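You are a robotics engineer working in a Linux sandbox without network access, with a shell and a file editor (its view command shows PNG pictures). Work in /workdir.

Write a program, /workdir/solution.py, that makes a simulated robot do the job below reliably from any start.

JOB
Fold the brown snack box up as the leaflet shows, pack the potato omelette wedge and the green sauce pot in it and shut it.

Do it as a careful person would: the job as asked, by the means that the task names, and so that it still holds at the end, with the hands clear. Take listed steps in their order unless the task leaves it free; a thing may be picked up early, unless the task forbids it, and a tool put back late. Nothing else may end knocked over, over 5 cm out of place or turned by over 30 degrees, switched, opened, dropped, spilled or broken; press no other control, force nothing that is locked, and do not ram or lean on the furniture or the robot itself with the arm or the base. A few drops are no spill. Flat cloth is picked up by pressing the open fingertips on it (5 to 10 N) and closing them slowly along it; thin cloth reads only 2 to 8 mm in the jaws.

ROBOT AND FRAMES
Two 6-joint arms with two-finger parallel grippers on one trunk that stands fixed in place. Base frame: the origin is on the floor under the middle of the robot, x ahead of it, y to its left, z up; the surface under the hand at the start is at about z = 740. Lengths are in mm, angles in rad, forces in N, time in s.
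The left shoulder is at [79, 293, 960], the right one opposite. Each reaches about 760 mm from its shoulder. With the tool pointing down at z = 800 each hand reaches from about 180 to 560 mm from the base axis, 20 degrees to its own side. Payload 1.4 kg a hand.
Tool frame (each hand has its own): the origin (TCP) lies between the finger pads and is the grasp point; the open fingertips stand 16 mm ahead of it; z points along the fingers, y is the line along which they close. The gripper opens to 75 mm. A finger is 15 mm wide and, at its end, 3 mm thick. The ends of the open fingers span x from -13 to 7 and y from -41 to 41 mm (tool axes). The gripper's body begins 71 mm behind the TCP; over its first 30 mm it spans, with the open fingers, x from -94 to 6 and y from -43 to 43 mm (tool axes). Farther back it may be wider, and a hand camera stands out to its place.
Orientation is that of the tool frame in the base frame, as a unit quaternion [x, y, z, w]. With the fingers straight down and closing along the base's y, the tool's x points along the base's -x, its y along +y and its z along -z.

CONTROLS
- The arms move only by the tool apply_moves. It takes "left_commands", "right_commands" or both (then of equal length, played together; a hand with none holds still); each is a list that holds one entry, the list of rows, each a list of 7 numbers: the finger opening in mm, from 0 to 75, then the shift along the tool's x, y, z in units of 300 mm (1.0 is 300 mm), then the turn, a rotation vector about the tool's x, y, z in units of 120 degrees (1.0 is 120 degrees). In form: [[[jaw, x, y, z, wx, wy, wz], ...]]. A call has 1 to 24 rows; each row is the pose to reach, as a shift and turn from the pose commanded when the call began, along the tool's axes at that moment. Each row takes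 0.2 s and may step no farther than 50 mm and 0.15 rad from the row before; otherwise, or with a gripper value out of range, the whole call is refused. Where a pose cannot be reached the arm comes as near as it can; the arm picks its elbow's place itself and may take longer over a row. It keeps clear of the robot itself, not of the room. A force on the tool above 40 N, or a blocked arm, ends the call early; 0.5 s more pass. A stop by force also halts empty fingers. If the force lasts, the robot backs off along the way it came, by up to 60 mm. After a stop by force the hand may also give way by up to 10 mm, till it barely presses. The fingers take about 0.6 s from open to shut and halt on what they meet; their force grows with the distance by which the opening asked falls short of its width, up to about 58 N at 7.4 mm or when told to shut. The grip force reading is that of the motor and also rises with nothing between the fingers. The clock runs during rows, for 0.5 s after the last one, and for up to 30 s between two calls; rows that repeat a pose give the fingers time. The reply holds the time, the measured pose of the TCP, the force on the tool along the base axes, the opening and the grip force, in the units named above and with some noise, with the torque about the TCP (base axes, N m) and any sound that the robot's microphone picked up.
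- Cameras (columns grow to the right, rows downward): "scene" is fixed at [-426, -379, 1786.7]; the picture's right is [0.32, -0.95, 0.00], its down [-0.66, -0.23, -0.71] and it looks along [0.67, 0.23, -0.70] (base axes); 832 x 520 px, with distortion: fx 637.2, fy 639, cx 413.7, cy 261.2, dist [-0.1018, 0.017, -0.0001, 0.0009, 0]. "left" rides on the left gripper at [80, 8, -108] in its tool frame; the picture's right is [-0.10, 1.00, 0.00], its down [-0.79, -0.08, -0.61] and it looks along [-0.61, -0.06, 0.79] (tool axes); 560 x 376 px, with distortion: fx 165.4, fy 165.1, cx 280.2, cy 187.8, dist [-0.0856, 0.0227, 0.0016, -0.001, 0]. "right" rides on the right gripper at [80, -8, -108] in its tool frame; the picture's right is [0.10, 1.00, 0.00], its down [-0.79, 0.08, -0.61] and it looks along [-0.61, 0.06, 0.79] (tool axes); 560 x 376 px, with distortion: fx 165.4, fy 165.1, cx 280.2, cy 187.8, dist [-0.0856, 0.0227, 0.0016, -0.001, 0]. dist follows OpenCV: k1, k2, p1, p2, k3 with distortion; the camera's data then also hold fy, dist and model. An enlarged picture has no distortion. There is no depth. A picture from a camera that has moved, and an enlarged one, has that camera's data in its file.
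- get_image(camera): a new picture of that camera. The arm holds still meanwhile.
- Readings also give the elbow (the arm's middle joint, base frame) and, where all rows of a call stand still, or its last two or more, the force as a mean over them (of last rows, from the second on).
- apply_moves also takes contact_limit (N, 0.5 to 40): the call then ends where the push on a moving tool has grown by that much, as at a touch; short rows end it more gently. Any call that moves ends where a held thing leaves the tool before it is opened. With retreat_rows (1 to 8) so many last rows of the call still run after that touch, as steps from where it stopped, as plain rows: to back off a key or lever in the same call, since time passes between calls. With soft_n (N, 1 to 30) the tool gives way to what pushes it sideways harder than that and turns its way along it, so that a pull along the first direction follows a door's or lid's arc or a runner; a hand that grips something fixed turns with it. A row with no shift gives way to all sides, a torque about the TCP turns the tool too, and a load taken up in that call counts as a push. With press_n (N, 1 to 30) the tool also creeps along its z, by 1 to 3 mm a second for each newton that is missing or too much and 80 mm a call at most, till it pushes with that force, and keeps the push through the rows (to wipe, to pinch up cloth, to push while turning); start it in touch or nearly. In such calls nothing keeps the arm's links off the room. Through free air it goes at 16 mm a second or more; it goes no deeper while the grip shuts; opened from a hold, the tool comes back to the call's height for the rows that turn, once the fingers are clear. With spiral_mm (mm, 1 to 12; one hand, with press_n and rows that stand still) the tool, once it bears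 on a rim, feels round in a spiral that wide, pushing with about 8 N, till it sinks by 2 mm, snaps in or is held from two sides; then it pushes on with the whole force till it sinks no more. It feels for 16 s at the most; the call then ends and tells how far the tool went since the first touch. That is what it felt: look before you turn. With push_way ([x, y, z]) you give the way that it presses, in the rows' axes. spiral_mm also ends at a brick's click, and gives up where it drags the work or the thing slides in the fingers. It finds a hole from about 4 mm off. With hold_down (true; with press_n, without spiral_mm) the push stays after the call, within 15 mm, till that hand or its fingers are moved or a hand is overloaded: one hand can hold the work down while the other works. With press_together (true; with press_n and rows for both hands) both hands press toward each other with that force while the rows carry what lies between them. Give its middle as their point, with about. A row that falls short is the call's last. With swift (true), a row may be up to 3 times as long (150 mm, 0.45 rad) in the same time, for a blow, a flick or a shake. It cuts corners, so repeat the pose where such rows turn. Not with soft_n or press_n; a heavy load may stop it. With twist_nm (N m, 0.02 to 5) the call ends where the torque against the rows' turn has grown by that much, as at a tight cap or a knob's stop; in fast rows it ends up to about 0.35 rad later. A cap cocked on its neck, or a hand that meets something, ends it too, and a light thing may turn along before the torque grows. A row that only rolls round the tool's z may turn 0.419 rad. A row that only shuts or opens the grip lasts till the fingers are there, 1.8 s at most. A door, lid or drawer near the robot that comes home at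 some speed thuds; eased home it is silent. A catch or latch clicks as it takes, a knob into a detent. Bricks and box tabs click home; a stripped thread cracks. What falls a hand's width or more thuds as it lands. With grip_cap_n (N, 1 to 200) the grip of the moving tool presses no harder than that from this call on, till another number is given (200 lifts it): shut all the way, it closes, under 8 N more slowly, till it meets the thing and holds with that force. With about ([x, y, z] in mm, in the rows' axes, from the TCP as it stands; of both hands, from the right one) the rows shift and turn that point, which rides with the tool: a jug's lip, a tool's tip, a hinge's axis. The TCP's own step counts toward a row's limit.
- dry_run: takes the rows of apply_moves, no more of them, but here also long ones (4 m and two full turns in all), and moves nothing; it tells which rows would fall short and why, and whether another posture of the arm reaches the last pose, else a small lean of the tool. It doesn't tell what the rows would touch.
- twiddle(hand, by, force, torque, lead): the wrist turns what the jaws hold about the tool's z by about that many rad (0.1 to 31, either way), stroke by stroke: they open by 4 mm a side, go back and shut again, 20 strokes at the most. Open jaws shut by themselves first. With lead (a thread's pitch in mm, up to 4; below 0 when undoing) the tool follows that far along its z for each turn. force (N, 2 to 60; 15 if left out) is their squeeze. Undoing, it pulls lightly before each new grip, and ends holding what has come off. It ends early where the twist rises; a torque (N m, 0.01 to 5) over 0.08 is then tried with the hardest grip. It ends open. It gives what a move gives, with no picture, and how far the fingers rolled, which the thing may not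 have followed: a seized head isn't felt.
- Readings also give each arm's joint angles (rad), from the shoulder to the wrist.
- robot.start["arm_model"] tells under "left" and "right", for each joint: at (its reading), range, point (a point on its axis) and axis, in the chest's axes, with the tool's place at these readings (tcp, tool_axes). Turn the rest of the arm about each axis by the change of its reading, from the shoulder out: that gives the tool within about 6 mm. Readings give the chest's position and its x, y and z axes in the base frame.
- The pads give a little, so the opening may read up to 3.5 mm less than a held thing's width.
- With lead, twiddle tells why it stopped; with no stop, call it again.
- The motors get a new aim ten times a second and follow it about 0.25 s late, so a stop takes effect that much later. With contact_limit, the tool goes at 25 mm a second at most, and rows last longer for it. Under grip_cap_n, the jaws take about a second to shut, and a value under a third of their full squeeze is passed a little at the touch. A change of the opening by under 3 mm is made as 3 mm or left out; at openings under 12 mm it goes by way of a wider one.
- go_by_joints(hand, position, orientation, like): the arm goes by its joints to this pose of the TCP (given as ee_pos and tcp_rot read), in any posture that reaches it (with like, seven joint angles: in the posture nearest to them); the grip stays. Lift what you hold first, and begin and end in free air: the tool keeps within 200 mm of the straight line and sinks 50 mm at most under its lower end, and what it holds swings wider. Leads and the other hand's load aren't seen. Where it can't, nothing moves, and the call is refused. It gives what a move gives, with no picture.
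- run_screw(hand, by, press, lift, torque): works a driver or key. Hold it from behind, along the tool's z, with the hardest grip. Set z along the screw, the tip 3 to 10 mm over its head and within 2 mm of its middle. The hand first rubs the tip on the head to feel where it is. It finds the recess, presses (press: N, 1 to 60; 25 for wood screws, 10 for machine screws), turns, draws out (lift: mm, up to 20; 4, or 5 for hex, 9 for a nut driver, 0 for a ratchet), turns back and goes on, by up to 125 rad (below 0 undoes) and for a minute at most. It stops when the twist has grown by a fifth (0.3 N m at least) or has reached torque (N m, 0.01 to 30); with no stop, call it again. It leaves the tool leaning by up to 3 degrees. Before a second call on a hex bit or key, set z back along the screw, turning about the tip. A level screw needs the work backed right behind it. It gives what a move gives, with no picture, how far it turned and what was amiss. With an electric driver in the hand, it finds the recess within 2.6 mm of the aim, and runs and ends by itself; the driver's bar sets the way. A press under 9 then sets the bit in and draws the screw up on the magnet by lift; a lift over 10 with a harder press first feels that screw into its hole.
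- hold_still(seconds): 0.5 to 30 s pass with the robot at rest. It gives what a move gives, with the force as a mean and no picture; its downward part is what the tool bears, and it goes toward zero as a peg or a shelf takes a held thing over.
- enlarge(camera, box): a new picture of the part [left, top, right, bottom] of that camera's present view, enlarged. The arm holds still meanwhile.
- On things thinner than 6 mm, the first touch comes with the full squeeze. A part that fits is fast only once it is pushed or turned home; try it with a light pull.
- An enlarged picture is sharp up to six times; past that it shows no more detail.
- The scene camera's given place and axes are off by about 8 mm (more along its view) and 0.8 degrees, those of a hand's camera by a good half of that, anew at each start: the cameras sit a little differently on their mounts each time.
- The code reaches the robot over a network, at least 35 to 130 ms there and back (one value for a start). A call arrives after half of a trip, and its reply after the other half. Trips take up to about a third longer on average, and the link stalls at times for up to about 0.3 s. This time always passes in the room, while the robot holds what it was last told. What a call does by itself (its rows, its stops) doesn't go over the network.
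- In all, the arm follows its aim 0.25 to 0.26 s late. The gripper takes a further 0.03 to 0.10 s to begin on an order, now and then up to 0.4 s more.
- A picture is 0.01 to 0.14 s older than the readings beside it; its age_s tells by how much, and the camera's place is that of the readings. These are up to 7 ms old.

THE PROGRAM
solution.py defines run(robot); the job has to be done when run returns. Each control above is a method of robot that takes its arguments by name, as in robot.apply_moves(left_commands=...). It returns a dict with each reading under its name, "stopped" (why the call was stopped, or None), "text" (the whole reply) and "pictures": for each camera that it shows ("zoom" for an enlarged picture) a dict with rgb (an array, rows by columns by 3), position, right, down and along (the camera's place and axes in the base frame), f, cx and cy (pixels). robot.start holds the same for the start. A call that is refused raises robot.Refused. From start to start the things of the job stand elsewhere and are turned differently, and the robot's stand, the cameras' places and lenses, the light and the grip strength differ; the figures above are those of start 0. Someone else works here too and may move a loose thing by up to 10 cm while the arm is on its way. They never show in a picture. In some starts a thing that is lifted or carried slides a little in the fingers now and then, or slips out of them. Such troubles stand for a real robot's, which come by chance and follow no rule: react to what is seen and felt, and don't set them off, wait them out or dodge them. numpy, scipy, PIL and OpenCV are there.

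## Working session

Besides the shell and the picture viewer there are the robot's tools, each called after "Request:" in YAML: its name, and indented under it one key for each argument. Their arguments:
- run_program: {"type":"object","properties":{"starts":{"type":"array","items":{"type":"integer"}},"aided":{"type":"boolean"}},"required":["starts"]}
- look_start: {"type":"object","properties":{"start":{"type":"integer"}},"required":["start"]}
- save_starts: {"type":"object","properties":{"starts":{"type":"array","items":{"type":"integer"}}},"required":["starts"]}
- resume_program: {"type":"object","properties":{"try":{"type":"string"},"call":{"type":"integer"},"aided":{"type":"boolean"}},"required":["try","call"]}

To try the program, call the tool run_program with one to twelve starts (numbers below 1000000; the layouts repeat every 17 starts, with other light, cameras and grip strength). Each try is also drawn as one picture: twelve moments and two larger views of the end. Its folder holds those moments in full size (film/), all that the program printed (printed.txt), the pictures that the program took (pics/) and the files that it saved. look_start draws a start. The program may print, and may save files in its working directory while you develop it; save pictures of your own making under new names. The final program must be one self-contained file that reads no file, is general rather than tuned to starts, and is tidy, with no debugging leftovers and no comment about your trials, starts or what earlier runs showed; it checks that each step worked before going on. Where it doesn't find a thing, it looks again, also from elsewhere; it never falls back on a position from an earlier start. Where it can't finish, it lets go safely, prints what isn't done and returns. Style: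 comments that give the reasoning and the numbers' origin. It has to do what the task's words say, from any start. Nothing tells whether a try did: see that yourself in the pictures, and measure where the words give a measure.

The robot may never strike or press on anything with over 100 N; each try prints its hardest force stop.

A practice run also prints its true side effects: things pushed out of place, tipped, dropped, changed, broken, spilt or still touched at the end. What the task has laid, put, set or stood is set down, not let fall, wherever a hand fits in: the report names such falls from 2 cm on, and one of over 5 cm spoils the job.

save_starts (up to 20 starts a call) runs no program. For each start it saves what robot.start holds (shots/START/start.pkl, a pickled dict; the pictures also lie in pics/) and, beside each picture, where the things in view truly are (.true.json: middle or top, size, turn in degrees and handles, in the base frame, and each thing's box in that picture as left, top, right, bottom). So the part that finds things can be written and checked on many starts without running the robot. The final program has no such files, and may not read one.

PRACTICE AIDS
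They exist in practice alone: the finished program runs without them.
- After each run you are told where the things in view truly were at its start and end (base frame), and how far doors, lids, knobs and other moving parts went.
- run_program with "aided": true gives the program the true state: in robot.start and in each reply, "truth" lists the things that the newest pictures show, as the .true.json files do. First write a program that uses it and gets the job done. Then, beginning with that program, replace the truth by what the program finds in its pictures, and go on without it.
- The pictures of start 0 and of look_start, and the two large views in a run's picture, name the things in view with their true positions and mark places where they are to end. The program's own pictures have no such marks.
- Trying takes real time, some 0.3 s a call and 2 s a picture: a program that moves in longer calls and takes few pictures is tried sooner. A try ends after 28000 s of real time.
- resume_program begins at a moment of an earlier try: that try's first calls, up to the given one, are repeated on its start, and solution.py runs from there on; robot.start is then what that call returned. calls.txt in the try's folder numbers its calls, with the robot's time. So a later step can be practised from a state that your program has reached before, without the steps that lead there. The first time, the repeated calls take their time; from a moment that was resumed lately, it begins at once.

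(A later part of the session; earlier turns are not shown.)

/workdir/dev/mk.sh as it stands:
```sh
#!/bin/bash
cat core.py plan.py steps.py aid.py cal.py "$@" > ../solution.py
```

```bash
cd /workdir/src; cat f_hands.py
```

```text
# ------------------------------------------------------------------ looking, placing and carrying

# Where both arms reach the box most freely: x, y and yaw; and how far from there counts as one unit.
EASY_PLACE, EASY_RANGE = np.array([394, -63, -20]), np.array([45, 60, 22])
OVERLOOKS = (), (.45, 0, 1.3, 1.2), (.75, .1, 1.3, 1.48)  # postures, as for raised, that show the whole table
# For each thing: its width between the pads, and a squeeze that carries it without a dent.
GRIP = {'pot': (52, 8), 'wedge': (41, 4)}


class Hands(Eyes):
    """What all the steps share: looks, presses, and making room."""

    def __init__(self, robot):
        super().__init__(robot)
        self.overview = []  # the last pictures of the whole table
        self.latched = False
        self.packed = set()
        self.unsure = {}  # the creases that a step has begun on, with the range in which each may now be

    def in_base(self, path):
        waypoints = [w if isinstance(w, tuple) else (w,) for w in path]
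        return [(self.box @ w[0], *w[1:2], *(self.box[:3, :3] @ push for push in w[2:])) for w in waypoints]

    def move(self, arm, path, **options):
        """As go, for a path in the box frame."""
        self.go(arm, self.in_base(path), **options)

    def tips_in_box(self, arm):
        return apply(inv(self.box), arm.tips()[:3, 3])

    def survey(self):
        """Three pictures of the table from each hand, taken from above the leaflet's top."""
        self.overview = []
        for arm in self.arms:
            self.go_home(arm)
        for arm in self.arms:
            for joints in OVERLOOKS:
                self.travel(arm, self.raised(arm, *joints), 75)
                self.overview.append(self.snap(arm))
            self.go_home(arm)

    def seek(self, name):
        """Find a thing in the overview; failing that, in new pictures from nearer and from farther out."""
        if self.find_thing(name, self.overview, (520, 100), 340) > FOUND:
            return
        self.survey()
        views = list(self.overview)
        for arm in self.arms:
            for joints in ((-.4, .3, 1.1, 1.1), (.1, .5, .8, 1.3), (.5, .5, .8, 1.3)):
                self.travel(arm, self.raised(arm, *joints), 75)
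                views.append(self.snap(arm))
            self.go_home(arm)
        for some in [views] + [[view] for view in views]:
            if self.find_thing(name, some, (520, 100), 420) > FOUND:
                return
        raise Setback(f'the {name} is not to be seen')

    def calibrate(self, arm, count=9):
        """Picture the flat blank from postures that differ as much as can be: this shows the arm's errors."""
        chance, weights = np.random.default_rng(0), [2, 1, 1, 1.5, 1.5, 1]
        T = pose(apply(self.box, chance.uniform([-150, -170, 85], [150, 170, 170], (2000, 3))), ANY[chance.integers(len(ANY), size=2000)])
        eye, (q, spare, _) = (T @ CAMERA)[:, :3, 3], arm.posture(T)
        target = eye + T[:, :3, 2] * ((TABLE - eye[:, 2]) / T[:, 2, 2])[:, None]
        good = (spare > 20) & (self.free_room(arm, T, 0) > 35) & (norm(target - self.box[:3, 3]) < 130)
        T, q, chosen = T[good], q[good] * weights, []
        while len(chosen) < min(count, len(q)):
            chosen.append(np.argmax(norm(q[:, None] - np.r_[q[chosen], [q.mean(0)]]).min(1)))
        while chosen:
            nearest = chosen.pop(np.argmin(abs(q[chosen] - arm.q * weights).max(1)))
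            self.travel(arm, T[nearest], 0)
            self.follow([self.snap(arm)], 0)
        self.go_home(arm)

    def viewpoints(self, arm, target, count):
        """Reachable poses all round a point in the box frame that have it in the free part of the picture."""
        chance = np.random.default_rng(0)
        R = ANY[chance.integers(len(ANY), size=1500)]
        # The fingers hide the picture's lower middle, so the point may lie up to 50 degrees to either side of them.
        rays = unit(np.c_[chance.uniform([-.55, -1.2], [-.12, 1.2], (len(R), 2)), np.ones(len(R))])
        eyes = target - (R @ rays[..., None])[..., 0] * chance.uniform(190, 330, (len(R), 1))
        T = pose(eyes - R @ CAMERA[:3, 3], R)
        T = T[(T[:, 2, 3] > 40) & (arm.posture(self.box @ T)[1] > 15)]
        room = np.minimum(self.room(arm, self.box @ T, 0), box_room(T, 0, self.angles))
        return self.box @ T[room > 28][:count]

    def inspect(self, ranges, count=2, arm=None):
        """Measure the creases named in ranges, whose angles may be anywhere from low to high.

        The pictures are taken from where the outline tells most about them. Only the given arm moves, if any is.
        """
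        names, views, options = list(ranges), [], []
        target = np.mean([corners.mean(0) for name, corners in zip(NAMES, panel_corners(self.angles)) if name in ranges], 0)
        for seer in [arm] if arm else self.arms:
            T = self.viewpoints(seer, target, 50)
            for T in T[self.from_other(seer, T, 0) > 15] if arm else T:
                options.append((seer, T, self.telling(seer.view.moved(T), names)))
        known = np.eye(len(names)) / 8 ** 2
        while options and len(views) < count:
            seer, T, told = options.pop(np.argmax([
                np.linalg.slogdet(known + told)[1] / len(names) - .12 * abs(seer.posture(T)[0] - seer.q).max() for seer, T, told in options]))
            known = known + told
            if not arm:
                self.go_home(self.other(seer))
            self.travel(seer, T, 0)
            views.append(self.snap(seer))
            options = [option for option in options if norm((option[1] @ CAMERA - T @ CAMERA)[:3, 3]) > 90]
        self.measure(views, ranges)
        self.unsure = {}

    def measure(self, views, ranges):
        for name, (low, high) in ranges.items():
            self.scan(views, name, low, high)
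        self.doubt(ANGLE_PART, [8 if name in ranges else .5 for name in CREASES])
        return self.follow(views)

    def approach(self, arm, T, jaw):
        """Come to a stroke's first pose and look again, since the box may have been moved meanwhile."""
        before = self.box
        self.travel(arm, self.box @ T, jaw)
        agree, sought = self.follow([self.snap(arm)])
        if np.greater(distance(before, self.box), (14, .08)).any() or agree < .3 * sought - 10:
            raise Setback('the box is not where it was')

    def press(self, arm, path, jaw, force):
        self.approach(arm, path[0], jaw)
        T = path[1]
        # The last millimetres and the first newtons come slowly: a fingertip that lands at 30 mm/s strikes with 40 N.
        pushes = [(T, jaw, -push * UP) for push in (1, 2, 3, 5, .5 * force, force)]
        self.move(arm, [shift(T, z * UP) for z in (20, 10, 7, 5, 3, 1.5, 0)] + pushes)
        # Under this push the arm bends, so that its readings put the fingertips up to 8 mm too low.
        if not -14 < self.tips_in_box(arm)[2] - T[2, 3] < 7:
            raise Setback(f'the {arm.name} fingertips did not come down on the card')

    def let_up(self, arm):
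        self.go(arm, [arm.aim, shift(arm.aim, 8 * UP)], hold=0)
        self.withdraw(arm)

    def grip_wall(self, arm, path):
        self.approach(arm, path[0], 32)
        self.move(arm, [path[2], (path[2], 0)], hold=5, grip_cap_n=25)
        if arm.opening > 12 or self.tips_in_box(arm)[2] > 52:
            raise Setback('the wall is not between the fingers')

    def let_go(self, arm, jaw=30):
        self.go(arm, [arm.aim, (arm.aim, jaw)], hold=3, grip_cap_n=200)
        self.withdraw(arm)

    def best_plan(self, box, demand, **options):
        """A demand lists alternatives, each the arguments of plan; either arm may take the lead."""
        return max((self.plan(arm, box, *choice, **options) for choice in demand for arm in self.arms),
                   key=lambda plan: plan.merit)

    def arrange(self, *demands):
        """Bring the box to where all the demands can be met, clear things away, and plan the first demand."""
        for moves in range(5):
            goal, _ = self.placement(demands, content=moves > 0 or not self.handles())
            stays = goal is self.box
            self.clear_way(goal, demands[0], 12 if stays or self.handles() else 28)  # a sliding blank may turn a little
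            if stays:
                break
            self.drag(goal)
        plan = self.best_plan(self.box, demands[0], ignore=self.packed)
        if plan.room < -8:
            raise Setback('there is no room for the hands')
        if len(plan.paths) == 1:
            self.go_home(self.other(plan.arm))
        return plan

    def clear_way(self, goal, demand, margin):
        """Park the things that the box would meet on its way to the goal, or the hands when it is there."""
        on_the_way = [between(self.box, goal, part) for part in np.linspace(0, 1, 6)]
        for name in sorted(set(self.things) - self.packed):
            footprint = apply(self.things[name], FOOTPRINT[name])
            without, beside = (self.best_plan(goal, demand, ignore=set(self.things) - there, effort=1).room
                               for there in (set(), {name}))
            if self.from_card(footprint, on_the_way).min() < margin or beside < min(without, 6) - 3:
                self.park(name, on_the_way)

    def handles(self):
        """The walls by which the box can be towed."""
        return [name for name in ('wall+', 'wall-') if 75 < self.angles[name] < 110] + ['front'] * self.latched

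    def from_card(self, points, boxes):
        """The least distance of points from any panel, with the box at any of these poses."""
        return np.min([panel_distance(name, box @ frame, points)
                       for box in boxes for name, frame in panel_frames(self.angles).items()], 0)

    def box_fits(self, boxes):
        """The room that the box has at these poses: off the leaflet and the beam, with its weight on the table."""
        points = apply(boxes, folded(panel_frames(self.angles), EDGE_PANEL[::6], np.c_[EDGES[::6, 2:4], 0 * EDGES[::6, 0]]))
        weight = apply(boxes, [(x, y, 0) for x in (-70, 70) for y in (-55, 55)] + [(0, -150, 0)])
        return np.minimum(np.minimum(self.leaflet_distance(points) - 18, beam_distance(points) - 10).min(-1),
                          self.inside_edge(weight).min(-1))

    def judge(self, box, first, *later):
        """The merit and the room of demands with the box at that pose, things aside. For later ones it can still be moved."""
        plans = [self.best_plan(box, first, ignore=self.things, effort=1)]
        if plans[0].room < -25:
            return -999, plans[0].room
        plans += [self.best_plan(box, demand, ignore=self.things, effort=1) for demand in later]
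        return plans[0].merit + sum(max(plan.merit, -30) for plan in plans[1:]), min(plan.room for plan in plans)

    def placement(self, demands, content):
        """Where the box should lie, with its merit: where it is if that will do, else as near to the easy place as it may."""
        now = flat(self.box)
        score, room = self.judge(self.box, *demands)
        remote = norm((now - EASY_PLACE) / EASY_RANGE)
        best, enough = (self.box, score - 2 * remote, room), 0
        if room >= 6 and (content or remote < 2.5):
            return best[:2]
        # With no wall to hold it by, the blank can be shifted but not turned.
        yaws = EASY_PLACE[2] + np.arange(-84, 85, 12) if self.handles() else now[2:]
        places = np.array([(*(EASY_PLACE[:2] + (x, y)), yaw) for x in range(-100, 200, 25) for y in range(-210, 240, 30) for yaw in yaws])
        poses = [np.array([on_table(*place) for place in now + (places - now) * part]) for part in (1, .75, .5, .25)]
        # The way there need be no clearer than where the box lies now.
        good = (self.box_fits(poses[0]) > 0) & (np.min([self.box_fits(T) for T in poses[1:]], 0) > min(self.box_fits(self.box), 0) - 3)
        cost = 2 * norm((places - EASY_PLACE) / EASY_RANGE) + (.5 if self.handles() else 3) * norm((places - now) / EASY_RANGE) + 4
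        for k in np.flatnonzero(good)[np.argsort(cost[good])][:260]:
            score, room = self.judge(poses[0][k], *demands)
            if score - cost[k] > best[1]:
                best = poses[0][k], score - cost[k], room
            enough += best[2] >= 6
            if enough > 10:
                break
        return best[:2]

    def drag(self, goal):
        """Move the box toward a pose: by a wall if one stands, else under the open fingertips."""
        kinds = [(wall_handles(name, self.angles), True) for name in self.handles()]
        kinds += [(slides(self.angles), False)] * (not self.latched)
        options = []
        for part, (strokes, firm), arm in itertools.product((1, .5, .25), kinds, self.arms):
            end = between(self.box, goal if firm else pose(goal[:3, 3], self.box[:3, :3]), part)
            T = np.array([between(self.box, end, k) for k in (0, .33, .67, 1)])[:, None, None] @ strokes.T
            q, spare, _ = arm.posture(T)
            room = np.minimum(spare, self.room(arm, T, strokes.jaw, self.packed)).min((0, 2)) - 12 * (not firm)
            if not firm:
                room = np.minimum(room, self.inside_edge(hand_points(COARSE[[0, 4]], T, 70)).min((0, 2, 3)) - 25)
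            room = np.where(abs(np.diff(q, axis=0)).max((0, 2, 3)) > 2, -99, np.minimum(room, strokes.room))
            score = merit(room) - strokes.cost + 20 * part + 25 * firm - 99 * (room < -6)
            options.append((score.max(), arm, strokes.T[score.argmax()], end, firm))
        score, arm, path, end, firm = max(options, key=lambda option: option[0])
        if score < -50:
            raise Setback('no hand can move the box')
        self.go_home(self.other(arm))
        (self.tow if firm else self.slide)(arm, path, end)

    def tow(self, arm, path, end):
        self.grip_wall(arm, path)
        start, grip = self.box, inv(self.box) @ arm.tips()
        self.go(arm, [end @ inv(self.box) @ arm.aim], step=12, twist=.05, hold=3)
        self.box = on_table(*flat(arm.tips() @ inv(grip)))
        self.doubt(BOX_PART, [4, 4, 2])
        self.things.update({name: self.box @ inv(start) @ self.things[name] for name in self.packed})
        self.let_go(arm)
        self.follow([self.snap(arm)])

    def slide(self, arm, path, end):
        self.press(arm, path, 70, 15)
        way, grip = end[:3, 3] - self.box[:3, 3], inv(self.box) @ arm.tips()
        # The soft arm is led by the table's friction, about a third of the push.
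        push = 5 * unit(way) - 15 * UP
        self.go(arm, [(arm.aim, 70, push), (shift(arm.aim, way), 70, push)], step=10, hold=2)
        self.box = on_table(*flat(arm.tips() @ inv(grip)))
        self.doubt(BOX_PART, [15, 15, 6])
        arm.aim = shift(arm.aim, (arm.tips() - arm.aim)[:3, 3] * [1, 1, 0])
        self.go(arm, [(arm.aim, 70, -10 * UP)], hold=0)
        self.let_up(arm)
        near = self.snap(arm)
        self.travel(arm, self.raised(arm, *OVERLOOKS[1]), 75)
        self.follow([near, self.snap(arm)])

    def park(self, name, boxes):
        """Set a thing aside, on this table and well clear of the box at all these poses."""
        grid = table_grid((520, 100), 240, 12)
        floor = cv2.dilate(agreement(self.overview, by_colour(like_floor), grid), np.ones((9, 9), 'u1'))
        spots = grid[floor < .3]
        clear = [self.from_card(spots, boxes + [on_table(*EASY_PLACE)]), 1.5 * self.inside_edge(spots), self.leaflet_distance(spots)]
        clear += [norm(spots - place[:3, 3]) - 10 for other, place in self.things.items() if other != name]
        cost = .05 * norm(spots - [430, 170, TABLE]) - .25 * np.minimum(np.min(clear, 0), 115)
        cost[np.min(clear, 0) < 55] = np.inf
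        best = []
        while len(best) < 16 and cost.min() < np.inf:
            best.append((cost.min(), spots[cost.argmin()]))
            cost[norm(spots - best[-1][1]) < 45] = np.inf
        places = np.array([inv(self.box) @ on_table(*spot[:2], yaw) for _, spot in best for yaw in range(0, 360, 45)])
        if not best or not self.carry(name, places, np.repeat([cost for cost, _ in best], 8)):
            self.rake(name)

    def rake(self, name):
        """Draw a thing that no hand can grasp toward a shoulder."""
        place, options = self.things[name], []
        for arm, length, angle in itertools.product(self.arms, (70, 35), range(-60, 61, 15)):
            way = length * turn(z=angle) @ unit((arm.points[0] - place[:3, 3]) * [1, 1, 0])
            track = place[:3, 3] + np.outer([.5, 1], way)
            clear = [self.from_card(track, [self.box]), self.leaflet_distance(track)]
            clear += [norm(track - T[:3, 3]) - 35 for other, T in self.things.items() if other != name]
            if np.min(clear) > 45:
                strokes = rakes(name, inv(self.box) @ place, way @ self.box[:3, :3], self.angles)
                (k, *_), (room, *_), (score, *_) = self.rate(arm, strokes, self.box, (name,))
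                options.append((score + .2 * length * cosd(angle), room, arm, strokes.T[k], way))
        _, room, arm, path, way = max(options, key=lambda option: option[0], default=(0, -99, None, None, None))
        if room < -5:
            raise Setback(f'no hand can reach the {name}')
        self.go_home(self.other(arm))
        self.travel(arm, self.box @ path[0], 0)
        self.check_thing(name, arm)
        path = shift(self.box @ path, self.things[name][:3, 3] - place[:3, 3])
        # A push of 1 N keeps the fingers down behind it, and leaves no dent.
        push = .7 * unit(way) - UP
        self.go(arm, [shift(path[1], 15 * UP), path[1], (path[1], 0, push), (path[2], 0, push), path[2], path[3]], step=8)
        self.find_thing(name, [self.snap(arm)], place[:3, 3] + way / 2, 120)
        raise Setback(f'the {name} had to be drawn nearer first')

    def check_thing(self, name, arm):
        """It may have been moved while the arm was on its way."""
        place = self.things[name]
        self.find_thing(name, [self.snap(arm)], place[:3, 3], 120, place[2, 3] - TABLE)
        if name not in self.things or np.greater(distance(place, self.things[name]), (14, .25)).any():
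            raise Setback(f'the {name} is not where it was')

    def carry(self, name, places, cost):
        """Take a thing to the best of these places in the box frame; False where no hand can."""
        (width, squeeze), G = GRIP[name], grasps(name)
        wide, T = min(width + 24, 75), inv(self.box) @ self.things[name] @ G
        height = 100 if self.angles['wall+'] > 20 else 50
        takes, options = Strokes([shift(T, height * UP), T], wide, [self.angles] * 2, cost=.05 * lean(G), tags=G), []
        for arm in self.arms:
            index, room, score = self.rate(arm, takes, self.box, (name,))
            grips = np.array([takes.tags[k] for k in index[room > -3]]).reshape(-1, 4, 4)
            if len(grips):
                T = (places @ grips[:, None]).reshape(-1, 4, 4)
                puts = Strokes([shift(T, height * UP), T], width + 10, [self.angles] * 2,
                               cost=(cost - score[room > -3, None]).ravel(), tags=list(np.ndindex(len(grips), len(places))))
                (k, *_), (room, *_), (score, *_) = self.rate(arm, puts, self.box, (name,))
                if room > -3:
                    options.append((score, arm, grips[puts.tags[k][0]], places[puts.tags[k][1]]))
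        if not options:
            return False
        _, arm, grip, place = max(options, key=lambda option: option[0])
        self.go_home(self.other(arm))
        self.take_up(arm, name, grip, height)
        self.travel(arm, shift(self.box @ place @ grip, height * UP), pace=.5)
        self.set_down(arm, name, place, grip)
        return True

    def take_up(self, arm, name, grip, height):
        (width, squeeze), place = GRIP[name], self.things[name]
        self.travel(arm, shift(place @ grip, max(height, 70) * UP), min(width + 24, 75))
        for hover in (34, 0):
            self.check_thing(name, arm)
            self.go(arm, [shift(self.things[name] @ grip, hover * UP)], step=12)
        self.go(arm, [(arm.aim, width + 8)])
        self.go(arm, [(arm.aim, 0)], hold=10, grip_cap_n=squeeze)
        if abs(arm.opening - width) > 12:
            raise Setback(f'the {name} is not between the fingers')
        self.load = arm, name, arm.aim
        del self.things[name]
        self.go(arm, [shift(arm.aim, 15 * UP), shift(arm.aim, height * UP)], step=12)

    def set_down(self, arm, name, place, grip):
        before = self.box
        self.follow([self.snap(arm)])
        if np.greater(distance(before, self.box), (14, .08)).any() or arm.opening < GRIP[name][0] - 15:
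            raise Setback(f'the box or the {name} is not where it was')
        self.move(arm, [shift(place @ grip, 20 * UP)], step=15, hold=0)
        self.move(arm, [shift(place @ grip, -UP)], step=5, hold=2)
        self.release_load(arm)
        self.things[name] = self.box @ place

    def release_load(self, arm):
        arm.jaw = arm.opening + 10
        self.go(arm, [arm.aim], hold=3, grip_cap_n=200)
        self.load = None
        self.go(arm, [shift(arm.aim, 100 * UP)], step=15)
```

```bash
cd /workdir/src; cat a_geo.py c_room.py
```

```text
"""Fold the flat snack box, pack the omelette wedge and the sauce pot, and shut the lid.

The box is a chain of rigid panels. One filter fits that model to the hand cameras' pictures and so
follows the box's place, every crease's angle and the arms' own errors. Each step is chosen from the
angles last seen, so a step that did not work is done again. Lengths are in mm, forces in N, crease
angles in degrees. Poses are 4 x 4 matrices; a hand's pose is that of the middle of its fingertips.
"""
import collections
import contextlib
import copy
import itertools
import math
import re

import cv2
import numpy as np

HANDS = ('left', 'right')
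TABLE = 740.0
UP = np.array([0, 0, 1.0])
rad = math.radians


class Setback(Exception):
    """A step cannot go on as planned; the hands withdraw and the job is looked at afresh."""


# ------------------------------------------------------------------ geometry

def sind(angle):
    return math.sin(rad(angle))


def cosd(angle):
    return math.cos(rad(angle))


def norm(v):
    return np.linalg.norm(v, axis=-1)


def unit(v):
    v = np.asarray(v, float)
    return v / (norm(v)[..., None] + 1e-12)


def rot(vector):
    return cv2.Rodrigues(np.array(vector, float))[0]


def turn(x=0, y=0, z=0):
    """The rotation whose vector is given in degrees."""
    return rot(np.radians([x, y, z]))


def rot_vector(R):
    w = np.array([R[2, 1] - R[1, 2], R[0, 2] - R[2, 0], R[1, 0] - R[0, 1]]) / 2
    sine, cosine = norm(w), (np.trace(R) - 1) / 2
    if sine < 1e-4 and cosine < 0:
        return cv2.Rodrigues(R)[0][:, 0]
    return w * (math.atan2(sine, cosine) / sine if sine > 1e-9 else 1)


def nearest_rotation(columns):
    U, _, V = np.linalg.svd(np.array(columns, float).T)
    return U @ V


def axes(z, x):
    z = unit(z)
    x = unit(x - z * np.dot(x, z))
    return np.c_[x, np.cross(z, x), z]


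def pose(place, R=np.eye(3)):
    """One pose, or an array of them where places or rotations are stacked."""
    place = np.asarray(place, float)
    T = np.zeros(np.broadcast_shapes(place.shape[:-1], R.shape[:-2]) + (4, 4))
    T[..., :3, :3], T[..., :3, 3], T[..., 3, 3] = R, place, 1
    return T


def on_table(x, y, yaw=0):
    return pose([x, y, TABLE], turn(z=yaw))


def flat(T):
    """The reverse of on_table."""
    return np.array([T[0, 3], T[1, 3], math.degrees(math.atan2(T[1, 0], T[0, 0]))])


def inv(T):
    return pose(-T[:3, :3].T @ T[:3, 3], T[:3, :3].T)


def apply(T, points):
    return np.asarray(points, float) @ np.swapaxes(T[..., :3, :3], -1, -2) + (
        T[:3, 3] if T.ndim == 2 else T[..., None, :3, 3])


def shift(T, by):
    T = T.copy()
    T[..., :3, 3] += by
    return T


def about(point, vector):
    R = rot(vector)
    return pose(point - R @ np.asarray(point, float), R)


def between(A, B, part):
    R = A[:3, :3] @ rot(rot_vector(A[:3, :3].T @ B[:3, :3]) * part)
    return pose(A[:3, 3] + (B[:3, 3] - A[:3, 3]) * part, R)


def distance(A, B):
    """The shift (mm) and the turn (rad) between two poses."""
    return norm(A[:3, 3] - B[:3, 3]), norm(rot_vector(A[:3, :3].T @ B[:3, :3]))


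# ------------------------------------------------------------------ the box and the things
# Box frame: origin under the middle of the floor, y toward the front wall, z up.
# The outlines are the die-cut's, measured on the flat blank.

CARD = 1.6


def mirrored(*half):
    return list(half) + [(-x, y) for x, y in half[::-1]]


def sided(sign, *corners):
    return [(sign * x, y) for x, y in corners][::sign]


# name: (parent, a point on the crease, direction away from the crease, outline anticlockwise)
WALL = (81, -59.6), (142.6, -59.6), (142.6, 59.6), (81, 59.6)
EAR = (82.5, 59.6), (141.2, 59.6), (141.2, 99.5), (131.5, 118.8), (82.5, 118.8)
PANELS = {
    'floor': (None, None, None, mirrored((81, -62), (81, 62))),
    'wall+': ('floor', (81, 0), (1, 0), sided(1, *WALL)),
    'wall-': ('floor', (-81, 0), (-1, 0), sided(-1, *WALL)),
    'ear+': ('wall+', (0, 59.6), (0, 1), sided(1, *EAR)),
    'ear-': ('wall-', (0, 59.6), (0, 1), sided(-1, *EAR)),
    'front': ('floor', (0, 62), (0, 1), mirrored((82, 62), (82, 124))),
    'top': ('front', (0, 124), (0, 1), mirrored((78.7, 124), (78.7, 129))),
    'inner': ('top', (0, 129), (0, 1), mirrored((78.5, 129), (75.5, 188.2))),
    'back': ('floor', (0, -62), (0, -1), mirrored((80.6, -124), (80.6, -62))),
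    'lid': ('back', (0, -124), (0, -1), mirrored((77.2, -241), (77.2, -124))),
    'flap': ('lid', (0, -241), (0, -1), mirrored((61.4, -294.6), (73.1, -241))),
}
NAMES = list(PANELS)
CREASES = NAMES[1:]
OUTLINES = {name: np.array(panel[3], float) for name, panel in PANELS.items()}

# Footprints in each thing's own frame. The pot is 54 across its lid; the wedge is a sector of
# radius 75 and 38 degrees whose origin is its centre of weight, 47 from the point.
HEIGHT = {'pot': 25, 'wedge': 24}
FOOTPRINT = {
    'pot': np.array([(27 * cosd(a), 27 * sind(a), 0) for a in range(0, 360, 20)]),
    'wedge': np.array([(-47, 0, 0)] + [(75 * cosd(a) - 47, 75 * sind(a), 0) for a in (-19, -9, 0, 9, 19)]),
}


def panel_frames(angles):
    """For each panel, the pose that takes it from the flat blank to its folded place."""
    frames = {'floor': np.eye(4)}
    for name in CREASES:
        parent, point, (dx, dy), _ = PANELS[name]
        frames[name] = frames[parent] @ about([*point, CARD / 2], np.array([dy, -dx, 0]) * rad(angles.get(name, 0)))
    return frames


def panel_corners(angles):
    frames = panel_frames(angles)
    return [apply(frames[name], np.c_[xy, np.full(len(xy), CARD / 2)]) for name, xy in OUTLINES.items()]


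def panel_distance(name, frame, points):
    local = apply(inv(frame), points)
    beside = np.maximum(np.maximum(OUTLINES[name].min(0) - local[..., :2], local[..., :2] - OUTLINES[name].max(0)), 0)
    return np.sqrt((beside ** 2).sum(-1) + (local[..., 2] - CARD / 2) ** 2) - CARD / 2


def crease_frame(name):
    """A frame on the middle of a crease of the flat blank, x across the panel; and the panel's width."""
    _, point, across, _ = PANELS[name]
    middle = OUTLINES[name].mean(0)
    origin = middle + np.dot(point - middle, across) * np.array(across)
    return pose([*origin, 0], axes(UP, [*across, 0])), ((OUTLINES[name] - origin) @ across).max()


# ------------------------------------------------------------------ keeping clear

def fine_hand():
    """The gripper as spheres: x, y, z, radius, and the share of the opening that moves each along y."""
    spheres = []
    # A finger tapers: for each depth behind its tip, its thickness, its far side in x and a count.
    for z, thick, side, count in ((-2, 2.4, -6, 3), (-8, 3.2, -11, 3), (-15, 4.2, -18, 3), (-23, 5.6, -25, 4),
                                  (-32, 7.5, -33, 4), (-43, 11.5, -43, 4), (-56, 17, -58, 4), (-74, 23, -92, 5)):
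        spheres += [(x, s * thick / 2, z, thick / 2, s / 2) for s in (1, -1)
                    for x in np.linspace(side + thick / 2, 6 - thick / 2, count)]
    spheres += [(x, y, -97, 14, 0) for x in (-82, -44, -6) for y in (-32, 0, 32)]  # rail
    spheres += [(-44, 0, z, 31, 0) for z in (-125, -155, -190)]  # motor
    spheres += [(x, 0, -138, 7, 0) for x in (5, 25, 45, 65)] + [(90, 0, -136, 26, 0)]  # camera on its stalk
    return np.array(spheres)


FINE = fine_hand()
FINGERS = FINE[:, 4] != 0
COARSE = np.array([(x, s * y, z, r, s / 2) for s in (1, -1)
                   for x, y, z, r in ((0, 1, -4, 7), (-6, 2, -20, 13), (-15, 4, -38, 21), (-26, 8, -58, 30))]
                  + [(x, y, -88, 25, 0) for x in (-72, -16) for y in (-22, 22)]
                  + [(-44, 0, z, 33, 0) for z in (-125, -155, -190)] + [(45, 0, -138, 15, 0), (90, 0, -136, 26, 0)])
ARM_RADII = np.r_[COARSE[:, 3], 36, 36, 48, 38, 55, 52, 44, 38, 40]  # the hand, then the points of Arm.posture


def hand_points(model, T, jaw):
    jaw = np.broadcast_to(jaw, T.shape[:-2])
    return apply(T, model[:, :3] + np.multiply.outer(jaw, model[:, 4])[..., None] * [0, 1, 0])


def arm_points(arm, T, jaw):
    return np.concatenate([hand_points(COARSE, T, jaw), arm.posture(T)[2]], -2)


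def between_arms(X, Y):
    """The room between two arms, given as arm_points; the robot's own check needs 18 mm, as it misreads their places."""
    X, Y, radii = X.astype('f4'), Y.astype('f4'), ARM_RADII.astype('f4')
    squares = (X * X).sum(-1)[..., :, None] + (Y * Y).sum(-1)[..., None, :] - 2 * X @ np.swapaxes(Y, -1, -2)
    return (np.sqrt(np.maximum(squares, 0)) - radii[:, None] - radii).min((-1, -2)) - 18


def solid_distance(excess):
    """Distance from a solid, given how far points lie beyond each of its square faces."""
    return norm(np.maximum(excess, 0)) + np.minimum(excess.max(-1), 0)


def beam_distance(points):
    """The beam that carries the arms reaches out to x = 166, between z = 793 and 859."""
    return solid_distance(abs(points - [0, 0, 826]) - [166, 465, 33])


def footprint_distance(name, place, points):
    corners = apply(place, FOOTPRINT[name])[:, :2]
    outward = unit((np.roll(corners, -1, 0) - corners)[:, ::-1] * [1, -1])
    return (points[..., :2] @ outward.T - (corners * outward).sum(1)).max(-1)


def box_room(T, jaw, angles, touch=()):
    """The room between hand poses in the box frame and the table or the panels that stand up.

    The fingers may meet the panels named in touch, and their ends may meet whatever lies flat.
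    """
    X, radii = hand_points(FINE, T, jaw), FINE[:, 3]
    room = (X[..., 2] - radii)[..., FINE[:, 2] < -20].min(-1) + 2
    for name, frame in panel_frames(angles).items():
        if frame[2, 2] < .97 or abs(frame[2, 3]) > 30:
            use = ~FINGERS if name in touch else slice(None)
            room = np.minimum(room, (panel_distance(name, frame, X[..., use, :]) - radii[use]).min(-1) - 1)
    return room


def merit(room):
    """Room is welcome up to 15 mm, and a lack of it weighs heavily."""
    return np.minimum(room, 15) + .02 * np.minimum(room, 60) + 4 * np.minimum(room, 0)


def apart_merit(gap):
    return .5 * np.minimum(gap, 25) + 4 * np.minimum(gap, 0)


Plan = collections.namedtuple('Plan', 'merit room arm paths tag')


class Strokes:
    """Alternative paths for one hand in the box frame, given step by step with the creases' angles at each."""

    def __init__(self, steps, jaw, states, touch=(), cost=0, tags=None):
        T = np.stack(steps, 1)
        jaw, cost = np.broadcast_to(jaw, T.shape[1]), np.broadcast_to(cost, len(T))
        keep, room = np.arange(len(T)), np.full(len(T), 99.0)
        for step, angles in enumerate(states):
            room = np.minimum(room, box_room(T[keep, step], jaw[step], angles, touch))
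            good = room >= min(-6, room.max())
            keep, room = keep[good], room[good]
        # Some strokes are tight by their nature; the roomiest of them then counts as having enough.
        room = np.maximum(room, room * 10 / np.clip(room.max(), 1, 10))
        self.T, self.jaw, self.room, self.cost = T[keep], jaw, room, cost[keep]
        self.tags = [None if tags is None else tags[i] for i in keep]


class Planner(Rig):
    """Knows where things stand, and finds ways and strokes that keep clear of them."""

    def __init__(self, robot):
        super().__init__(robot)
        self.box = None
        self.angles = dict.fromkeys(CREASES, 0.0)
        self.things = {}  # name: pose of its underside
        self.leaflet = None  # pose of the middle of its lower edge, y toward its back
        self.edge = None  # the table's near edge: inward normal and offset

    def leaflet_distance(self, points):
        """The leaflet is an A3 sheet that leans at 63 degrees on a prop 193 deep."""
        if self.leaflet is None:
            return np.full(points.shape[:-1], 999.0)
        x, y, z = np.moveaxis(apply(inv(self.leaflet), points), -1, 0)
        profile = np.maximum(np.maximum(.452 * z - .892 * y, .976 * (y - 193) + .217 * z), z - 265)
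        return solid_distance(np.stack([profile, abs(x) - 210], -1))

    def inside_edge(self, points):
        return points[..., :2] @ self.edge[0] - self.edge[1]

    def room(self, arm, T, jaw, ignore=()):
        """For each pose, the room left by the robot itself, the leaflet and the loose things."""
        X = arm_points(arm, T, jaw)
        room = (np.minimum(beam_distance(X), self.leaflet_distance(X) - 4) - ARM_RADII).min(-1) - 6
        # The robot refuses to bring fingers, gripper and wrist nearer to its trunk than this.
        P = apply(T, [[0, 0, -16], [-44, 0, -90], [-44, 0, -182]])
        room = np.minimum(room, (P[..., 0] - [206, 246, 240] + np.maximum(P[..., 2] - 950, 0)).min(-1))
        for name, place in self.things.items():
            near = (norm(T[..., :3, 3] - place[:3, 3]) < 220) & (T[..., 2, 3] < TABLE + 80)
            if name not in ignore and near.any():
                P = hand_points(FINE, T[near], np.broadcast_to(jaw, near.shape)[near])
                beyond = np.stack([footprint_distance(name, place, P), P[..., 2] - place[2, 3] - HEIGHT[name]], -1)
                room[near] = np.minimum(room[near], (solid_distance(beyond) - FINE[:, 3]).min(-1) - 3)
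        return room

    def rate(self, arm, strokes, box, ignore=(), count=250):
        """The best choices among strokes for the box at that pose: their indices, room and merit."""
        T = box @ strokes.T
        q, spare, _ = arm.posture(T)
        flips = abs(np.diff(q, axis=1)).max((1, 2), initial=0) > 2.5
        room = np.where(flips, -99, np.minimum(strokes.room, spare.min(1)))
        order = np.argsort(strokes.cost - merit(room))[:3 * count]
        T, room = T[order], room[order]
        room = np.minimum(room, self.room(arm, T, strokes.jaw, ignore).min(1))
        # Fingertips that come down to the table's height need the table under them.
        tips = hand_points(COARSE[[0, 4]], T, strokes.jaw)
        room = np.minimum(room, np.where(tips[..., 2] < TABLE + 16, self.inside_edge(tips) - 8, 99).min((1, 2)))
        score = merit(room) - strokes.cost[order]
        best = np.argsort(-score)[:count]
        return order[best], room[best], score[best]

    def plan(self, arm, box, lead, *others, ignore=(), effort=4):
        """Choose from lead for this arm and from each (strokes, steps of lead meanwhile) for the other arm."""
        index, room, score = self.rate(arm, lead, box, ignore, 10 * effort)
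        X, chosen, mate = arm_points(arm, box @ lead.T[index], lead.jaw), [], self.other(arm)
        for strokes, meanwhile in others:
            if room.max() < -25:
                return Plan(-999, room.max(), arm, None, None)
            own, own_room, own_score = self.rate(mate, strokes, box, ignore, 120 * effort // strokes.T.shape[1])
            Y = arm_points(mate, box @ strokes.T[own, 1:], strokes.jaw[1:])
            gap = np.array([between_arms(x[meanwhile, None, None], Y).min((0, 2)) for x in X])
            total = own_score + apart_merit(gap)
            pick = total.argmax(1)
            score = score + total.max(1)
            room = np.minimum(room, np.minimum(own_room[pick], gap[np.arange(len(pick)), pick]))
            chosen.append(strokes.T[own[pick]])
        best = score.argmax()
        return Plan(score[best], room[best], arm, [lead.T[index[best]]] + [T[best] for T in chosen], lead.tags[index[best]])

    def choose(self, arm, strokes):
        """The best of the strokes for one arm while the other stays where it is."""
        index, room, score = self.rate(arm, strokes, self.box)
        gap = self.from_other(arm, self.box @ strokes.T[index], strokes.jaw).min(1)
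        best = np.argmax(score + apart_merit(gap))
        if min(room[best], gap[best]) < -8:
            raise Setback(f'the {arm.name} hand has no room')
        return strokes.T[index[best]]

    def from_other(self, arm, T, jaw):
        mate = self.other(arm)
        return between_arms(arm_points(arm, T, jaw), arm_points(mate, mate.aim, mate.jaw))

    def free_room(self, arm, T, jaw):
        """For each pose, the room left by everything, with nothing to be touched."""
        room = np.minimum(self.room(arm, T, jaw), self.from_other(arm, T, jaw))
        if self.box is not None:
            room = np.minimum(room, box_room(inv(self.box) @ T, jaw, self.angles))
        return room

    def raised(self, arm, inward=0, lift=-.1, elbow=1.55, wrist=1.45):
        """A pose given by its joints that has the fingertips above the leaflet's top (z = 1005)."""
        return arm.real(np.array([inward, lift, elbow, wrist, np.pi / 2, 0]), slack=0)[0]

    def go_home(self, arm):
        if distance(arm.aim, self.raised(arm))[0] > 15:
            self.travel(arm, self.raised(arm))

    def way(self, arm, goal, jaw):
        """A way by the joints to the goal, straight if that is clear, else over and around; and its room."""
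        def over(T, z, back=0):
            return shift(T, [*(arm.points[0] - T[:3, 3])[:2] * back, max(z - T[2, 3], 0)])

        home, best = self.raised(arm), None
        detours = [[]] + [[over(arm.aim, *v), over(goal, *v)] for v in ((860,), (930,), (900, .18), (980, .18), (1030,))]
        detours += [[home]] + [[over(arm.aim, *v), home, over(goal, *v)] for v in ((900,), (950, .18), (1030,))]
        for detour in detours:
            corners = np.clip(arm.posture(np.array([arm.aim, *detour, goal]))[0], arm.low + .03, arm.high - .03)
            corners[:, 2] = np.maximum(corners[:, 2], .5)  # keeps the elbow off its straight, singular pose
            path = []
            for q0, q1 in zip(corners, corners[1:]):
                count = math.ceil(abs((q1 - q0) * [1.6, 1.6, 1.2, 1, 1, 1]).max() / .12 + 1e-6)
                path += [arm.real(q0 + (q1 - q0) * (i + 1) / count, slack=0)[0] for i in range(count)]
            path = np.array(path[:-1] + [goal])
            dip = min(arm.aim[2, 3], goal[2, 3]) - path[:, 2, 3].min()
            room = min(self.free_room(arm, path, max(jaw, arm.jaw)).min(), 25 - dip)
            if best is None or room > best[1] + 3:
                best = path, room
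            if room > 12:
                break
        return best

    def travel(self, arm, goal, jaw=None, pace=1):
        jaw = arm.jaw if jaw is None else jaw
        path, room = self.way(arm, goal, jaw)
        if room < min(-6, self.free_room(arm, arm.aim[None], arm.jaw)[0]):
            raise Setback(f'the {arm.name} hand has no clear way')
        if not arm.anchored:
            self.anchor(arm)
        self.go(arm, [(T, jaw) for T in path], step=60 * pace, twist=.2 * pace)

    def withdraw(self, arm, length=80):
        """Leave the box by the straight way that keeps clearest of it."""
        ways = unit([UP, -arm.aim[:3, 2], UP - arm.aim[:3, 2]]
                    + [[cosd(a), sind(a), rise] for a in range(0, 360, 30) for rise in (.3, 1, 2.5)])
        T = pose(arm.aim[:3, 3] + length * ways[:, None] * np.linspace(.15, 1, 6)[:, None], arm.aim[:3, :3])
        room = np.minimum(self.free_room(arm, T, arm.jaw), arm.posture(T)[1])
        self.go(arm, [T[np.argmax(merit(room).sum(1) + 6 * ways[:, 2]), -1]], hold=0)
```

```bash
cd /workdir/src; cat x_aid.py dry.py mk.sh ld.py; cat /workdir/lg
```

```text
# ---- dev hook
import pickle,sys,time,traceback,base64,os
np.set_printoptions(precision=1,suppress=True,linewidth=200)
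SHORT={'right ear':'ear-','left ear':'ear+','right side wall':'wall-','left side wall':'wall+','front wall':'front','wall top':'top','inner wall':'inner','back wall':'back','lid':'lid','lid flap':'flap'}
LOG=open('log.txt','w'); REC=[]; CFG=globals().get('CFG',{})
def log(*a): print(*a,file=LOG,flush=True)
def fa(A): return ' '.join(f'{n}={A[n]:.0f}' for n in CREASES if n in A and abs(A[n])>.6)
class Spy:
    def __init__(s,r): s.r=r; s.start=r.start; s.Refused=r.Refused; s.n=0; s.T={}; s.A={}; s.t=0; s.see(r.start)
    def see(s,o):
        s.t=o.get('time',s.t); T={t['name'].replace('brown snack box ','').replace('brown snack ',''):t for t in o.get('truth',[])}; s.T.update(T)
        s.A.update({SHORT[n]:t['now'] for n,t in T.items() if n in SHORT and 'now' in t}); s.last=o
    def __getattr__(s,k):
        def f(**kw):
            s.n+=1; o=getattr(s.r,k)(**kw); s.see(o); h=[l for l in o['text'].split('\n') if 'heard' in l]
            if o.get('stopped') or h: log('   !',s.n,o.get('stopped'),*h)
            if 'out of reach' in o['text']: log('   !',s.n,*[l for l in o['text'].split('\n') if 'out of reach' in l])
            return o
        return f
    told={}
    def news(s):
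        d={n:a for n,a in s.A.items() if abs(a-s.told.get(n,0))>.9}; s.told={**s.told,**d}; return ' '.join(f'{n}={a:.0f}' for n,a in d.items())
    def tbox(s):
        b=s.T.get('box'); return f"[{b['centre'][0]:.0f} {b['centre'][1]:.0f} {(b['yaw']+360)%360-180:.0f} t{b.get('tilt',0):.0f}]" if b else ''
def pack_view(v):
    d=dict(v.__dict__); d['arm']=v.arm.name; d.pop('colours'); return d
def pack_arm(a): return dict(a.__dict__,view=None)
_Job=Job
class Job(_Job):
    def snap(s,arm):
        v=super().snap(arm); v.png=cv2.imencode('.png',s.robot.last['pictures'][arm.name]['rgb'])[1]; v.n=s.robot.n; return v
    def go_together(s,paths,**k):
        super().go_together(paths,**k); f=sys._getframe(1)
        while f.f_code.co_name in('go','move'): f=f.f_back
        if f.f_code.co_name!='travel' and s.box is not None:
            for a in paths: log(f'    {s.robot.n} {f.f_code.co_name}',a.name[0],s.tips_in_box(a).round(),'err',((a.tips()-a.aim)[:3,3]@s.box[:3,:3]).round(),f'jaw {a.opening:.0f} |',s.robot.news(),s.robot.tbox())
    ranges=None
    def measure(s,views,ranges):
        s.ranges=ranges; s.before=s.state(),s.spread.copy(); r=super().measure(views,ranges); s.ranges=None; return r
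    def follow(s,views,*a):
        x,P=s.before if s.ranges is not None else(s.state(),s.spread.copy()); r=super().follow(views,*a); A=s.robot.A
        REC.append(dict(n=s.robot.n,step=s.title,ranges=s.ranges,args=a,x=x,P=P,views=[pack_view(v) for v in views],A=dict(A),T=pickle.loads(pickle.dumps(s.robot.T)),after=s.state(),card=[a.card for a in s.arms],things=dict(s.things),r=r))
        bad={n:f'{s.angles[n]:.0f}/{A[n]:.0f}' for n in A if abs(s.angles[n]-A[n])>4}
        log(f'  {s.robot.n} see',list(s.ranges or[]),len(views),'%d/%d'%tuple(r),flat(s.box),s.robot.tbox(),bad or'',''if A else fa(s.angles))
        if CFG.get('angles'): s.angles={**s.angles,**A}
        return r
    def find_thing(s,name,views,*a):
        r=super().find_thing(name,views,*a); t=[t for n,t in s.robot.T.items() if name in n.split()]
        REC.append(dict(n=s.robot.n,thing=name,args=a,x=s.state(),views=[pack_view(v) for v in views] if len(views)<3 else[],T=t,card=[a.card for a in s.arms],r=r))
        log(f'  {s.robot.n} {name} {r:.2f}',flat(s.things[name]) if name in s.things else None,*[(np.round(q['centre']),round(q['yaw'])) for q in t]); return r
    title='prepare'
    def next_step(s):
        r=super().next_step(); s.title=r and ' '.join([r[0].__name__,*r[1:]]); log(f'== {s.robot.n} t{s.robot.t:.0f}',s.title,'|',fa(s.angles),'| true',fa(s.robot.A)); s.steps.append(s.title)
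        d={k:v for k,v in s.__dict__.items() if k not in('robot','overview','arms')}; d['arms']=[pack_arm(a) for a in s.arms]; d['overview']=[pack_view(v) for v in s.overview]
        pickle.dump(d,open(f'state{s.robot.n}.pkl','wb'))
        if s.title and s.title.startswith(CFG.get('stop','#')): return None
        return r
    def arrange(s,*d):
        t=time.process_time(); p=super().arrange(*d); log(f'  plan {p.arm.name} room {p.room:.0f} cpu {time.process_time()-t:.0f}',*[f'z{P[1,:3,2]}x{P[1,:3,0]}' for P in p.paths]); return p
    def recover(s): log('  RECOVER'); s.steps.append('!'); super().recover()
def unpack_view(d,arms):
    v=View.__new__(View); v.__dict__.update(d); v.arm=arms[d['arm']=='right']; v.colours=colours_of(cv2.imdecode(d['png'],1)); return v
def run(robot):
    r=Spy(robot)
    if 'state' in CFG:
        if not isinstance(CFG['state'],str): CFG['state']=min(['/workdir/runs/%s/state%d.pkl'%x for x in CFG['state']],key=lambda p:sum(norm(a['q']-np.array(robot.start[a['name']+'_joint angles'])[JOINTS]) for a in pickle.load(open(p,'rb'))['arms']))
        d=pickle.load(open(CFG['state'],'rb')); job=Job.__new__(Job); arms=[Arm.__new__(Arm) for _ in HANDS]
        for a,x in zip(arms,d['arms']): a.__dict__.update(x)
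        job.__dict__.update({**dict(walls=['wall+','wall-'],prepared=True,set_back=False,unsure={},tries=collections.Counter()),**d},robot=r,arms=arms,overview=[unpack_view(v,arms) for v in d['overview']]); [setattr(v.arm,'view',v) for v in job.overview]; r.n=int(CFG['state'].split('state')[-1][:-4]); r.A=dict(job.angles) if r.T else{}
    else: job=Job(r)
    job.steps=[]
    try: finish(job)
    except Exception: log(traceback.format_exc()); print(traceback.format_exc()[-500:])
    finally:
        pickle.dump(([pack_arm(a) for a in job.arms],REC),open('rec.pkl','wb'))
        print(f't{r.t:.0f} n{r.n}',','.join(str(t).replace('fold_ear','').replace('fold','F').replace('lift','L').replace(' ','') for t in job.steps))
# offline: the whole job on a kinematic stand-in, with every step assumed to work
import sys,time,pickle,traceback
for f in ('a_geo','b_arm','c_room','d_eyes','e_strokes','f_hands','g_job'): exec(compile(open(f+'.py').read(),f+'.py','exec'))
from scipy.spatial.transform import Rotation
np.set_printoptions(precision=1,suppress=True,linewidth=200)
LAY=pickle.load(open('lay40.pkl','rb')); VERB=int(__import__('os').environ.get('V',0))
class Fake:
    def __init__(s,k):
        s.start=pickle.load(open(f'../shots/{k}/start.pkl','rb')); s.o=dict(s.start,text=''); s.a={h:Arm(h,s.start) for h in HANDS}; s.n=0; s.t=0; s.pics=0
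    def apply_moves(s,**kw):
        s.n+=1; s.o=dict(s.o,stopped=None,text='heard click click'); s.t+=.6+.2*len(kw.get('left_commands',kw.get('right_commands'))[0])
        for h in HANDS:
            if h+'_commands' in kw:
                r=kw[h+'_commands'][0][-1]; a=s.g.arms[h=='right']; T=a.nominal(a.q_aim)[0]@inv(TIP)
                s.o[h+'_ee_pos']=T[:3,3].tolist(); s.o[h+'_tcp_rot']=Rotation.from_matrix(T[:3,:3]).as_quat().tolist()
                if 'grip_cap_n' in kw: s.w={8:52,4:41 if 'take_up' in [f.name for f in traceback.extract_stack()] else 6,25:6,15:2}.get(kw['grip_cap_n'],0),h
                s.o[h+'_opening']=max(r[0],s.w[0] if s.w[1]==h else 0); s.o[h+'_joint angles']=np.insert(a.q_aim,2,0).tolist()
        return s.o
    w=0,''
    class Refused(Exception): pass
    def go_by_joints(s,**k): return s.o
    def hold_still(s,seconds): s.t+=seconds; return s.o
class Stuck(Exception): pass
class Dry(Job):
    def snap(s,arm): s.robot.pics+=1; return arm.view.moved(arm.aim)
    def follow(s,*a): return 1,1
    def measure(s,views,ranges):
        s.mm(views,ranges); return 1,1
    def mm(s,views,ranges):
        K=sum(s.telling(v,list(ranges)) for v in views)+np.eye(len(ranges))/64
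        if VERB or np.diag(np.linalg.inv(K)).max()>9: print('  view',list(ranges),len(views),np.sqrt(np.diag(np.linalg.inv(K))).round(2).tolist())
    def prepare(s):
        for arm in sorted(s.arms,key=lambda arm:-arm.side*arm.aim[1,3]): s.travel(arm,s.raised(arm,arm.q[0]),75); s.go_home(arm)
        s.__dict__.update(pickle.loads(pickle.dumps(LAY[s.k]))); s.log=[]; s.prepared=True; t=time.time(); s.choose_first_wall(); s.log.append(f'({time.time()-t:.0f}s)')
        for a in s.arms: a.view=View(s.robot.start['pictures'][a.name],Arm(a.name,s.robot.start),a); a.view.arm=a
    def recover(s):
        if not s.log[-1].startswith('rake'): raise Stuck('setback')
        s.set_back=False
    def rake(s,name): s.log.append('rake'+name[0]); super().rake(name)
    def find_thing(s,name,v,mid,*a): s.things[name]=shift(s.things[name],2*(mid-s.things[name][:3,3])*(sys._getframe(1).f_code.co_name=='rake'))
    def tow(s,*a): super().tow(*a); s.log.append('t')
    def drag(s,goal): super().drag(goal); s.log.append('D'+str(flat(s.box).round().astype(int).tolist()).replace(' ',''))
    def park(s,name,b): super().park(name,b); s.log.append(f'P{name[0]}'+str(flat(s.things[name])[:2].round().astype(int).tolist()).replace(' ',''))
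    def arrange(s,*d):
        t=time.time(); p=super().arrange(*d); f=sys._getframe(1); s.log.append(f"{f.f_code.co_name.replace('fold_','')}{f.f_locals.get('name','')[-2:]}:{p.arm.name[0].upper()}{p.room:.0f}"+(f'({time.time()-t:.0f}s)' if time.time()-t>6 else '')); return p
    def take_up(s,arm,name,grip,h): s.log.append(f'{name}:{arm.name[0].upper()}{lean(grip):.0f}'); super().take_up(arm,name,grip,h)
def agreement(v,e,grid): return np.where(grid[...,0]*(1 if abs(G.edge[0][1])>.3 else 0)+grid[...,1]>(940 if abs(G.edge[0][1])>.3 else 330),1,-1).astype('f4')
if __name__=='__main__':
  for k in sys.argv[1:]:
    t=time.time(); r=Fake(int(k)); G=r.g=Dry(r); G.k=int(k)
    try: G.work(); end=G.not_done() or 'OK'
    except Stuck as e: end='STUCK '+str(e)
    except Exception: traceback.print_exc(); end='ERR'
    print(k,end,flat(LAY[G.k]['box']).round(),'calls',r.n,'pics',r.pics,'sim',round(r.t),'cpu',round(time.time()-t),'\n   ',*G.log,flush=True)
#!/bin/bash
# ./mk.sh            -> final program;  ./mk.sh "{'angles':1}" [extra.py] -> with dev hook
cd /workdir/src; cat a_geo.py b_arm.py c_room.py d_eyes.py e_strokes.py f_hands.py g_job.py > ../solution.py
if [ -n "$1" ]; then echo "CFG=$1" >> ../solution.py; cat x_aid.py $2 >> ../solution.py; fi
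python -c "compile(open('../solution.py').read(),'s','exec')"
# offline access to a run's states and records
import sys,pickle,time,glob
for f in ('a_geo','b_arm','c_room','d_eyes','e_strokes','f_hands','g_job'): exec(compile(open(f'/workdir/src/{f}.py').read(),f+'.py','exec'))
np.set_printoptions(precision=1,suppress=True,linewidth=200)
def mkarms(ds):
    arms=[Arm.__new__(Arm) for _ in HANDS]
    for a,x in zip(arms,ds): a.__dict__.update(x)
    return arms
def unpack_view(d,arms):
    v=View.__new__(View); v.__dict__.update(d); v.arm=arms[d['arm']=='right']; v.rgb=cv2.imdecode(d['png'],1); v.colours=colours_of(v.rgb); return v
def state(run,n):
    d=pickle.load(open(f'/workdir/runs/{run}/state{n}.pkl','rb')); j=Job.__new__(Job); arms=mkarms(d['arms'])
    j.__dict__.update(d,arms=arms,overview=[unpack_view(v,arms) for v in d['overview']]); [setattr(v.arm,'view',v) for v in j.overview]; return j
def records(run): return pickle.load(open(f'/workdir/runs/{run}/rec.pkl','rb'))
def replay(armd,r):
    j=Job.__new__(Job); j.arms=mkarms(armd); j.things=dict(r.get('things',{})); j.set_state(r['x'].copy())
    if 'P' in r: j.spread=r['P'].copy()
    for a,c in zip(j.arms,r['card']): a.card=c
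    return j,[unpack_view(v,j.arms) for v in r['views']]
def draw(j,v,angles=None,scale=2):
    im=cv2.resize(np.clip(v.rgb*1.0,0,255).astype('u1')[...,::-1],None,fx=scale,fy=scale,interpolation=cv2.INTER_CUBIC); A=angles or j.angles
    P=apply(inv(v.camera())@j.box,folded(panel_frames(A),EDGE_PANEL,np.c_[EDGES[:,2:4],np.full(len(EDGES),.8)]))
    for p in v.pixels(P[P[:,2]>15]): cv2.circle(im,tuple(np.rint((p+.5)*scale).astype(int).tolist()),1,(255,0,0),-1)
    for p in silhouette(v,j.box,A)[2]: cv2.circle(im,tuple(np.rint((p+.5)*scale).astype(int).tolist()),1,(0,0,255),-1)
    return im
#!/bin/bash
# lg run from to : compact log lines with call numbers in range
awk -v a=$2 -v b=$3 '{for(i=1;i<=2;i++) if($i ~ /^[0-9]+$/){n=$i;break}} n>=a && n<=b' /workdir/runs/$1/log.txt | sed 's/  */ /g; s/\. / /g; s/\.]/]/g; s/\[ /[/g; s/ t0]/]/; s/ | true.*//' | cut -c1-${4:-170}
```

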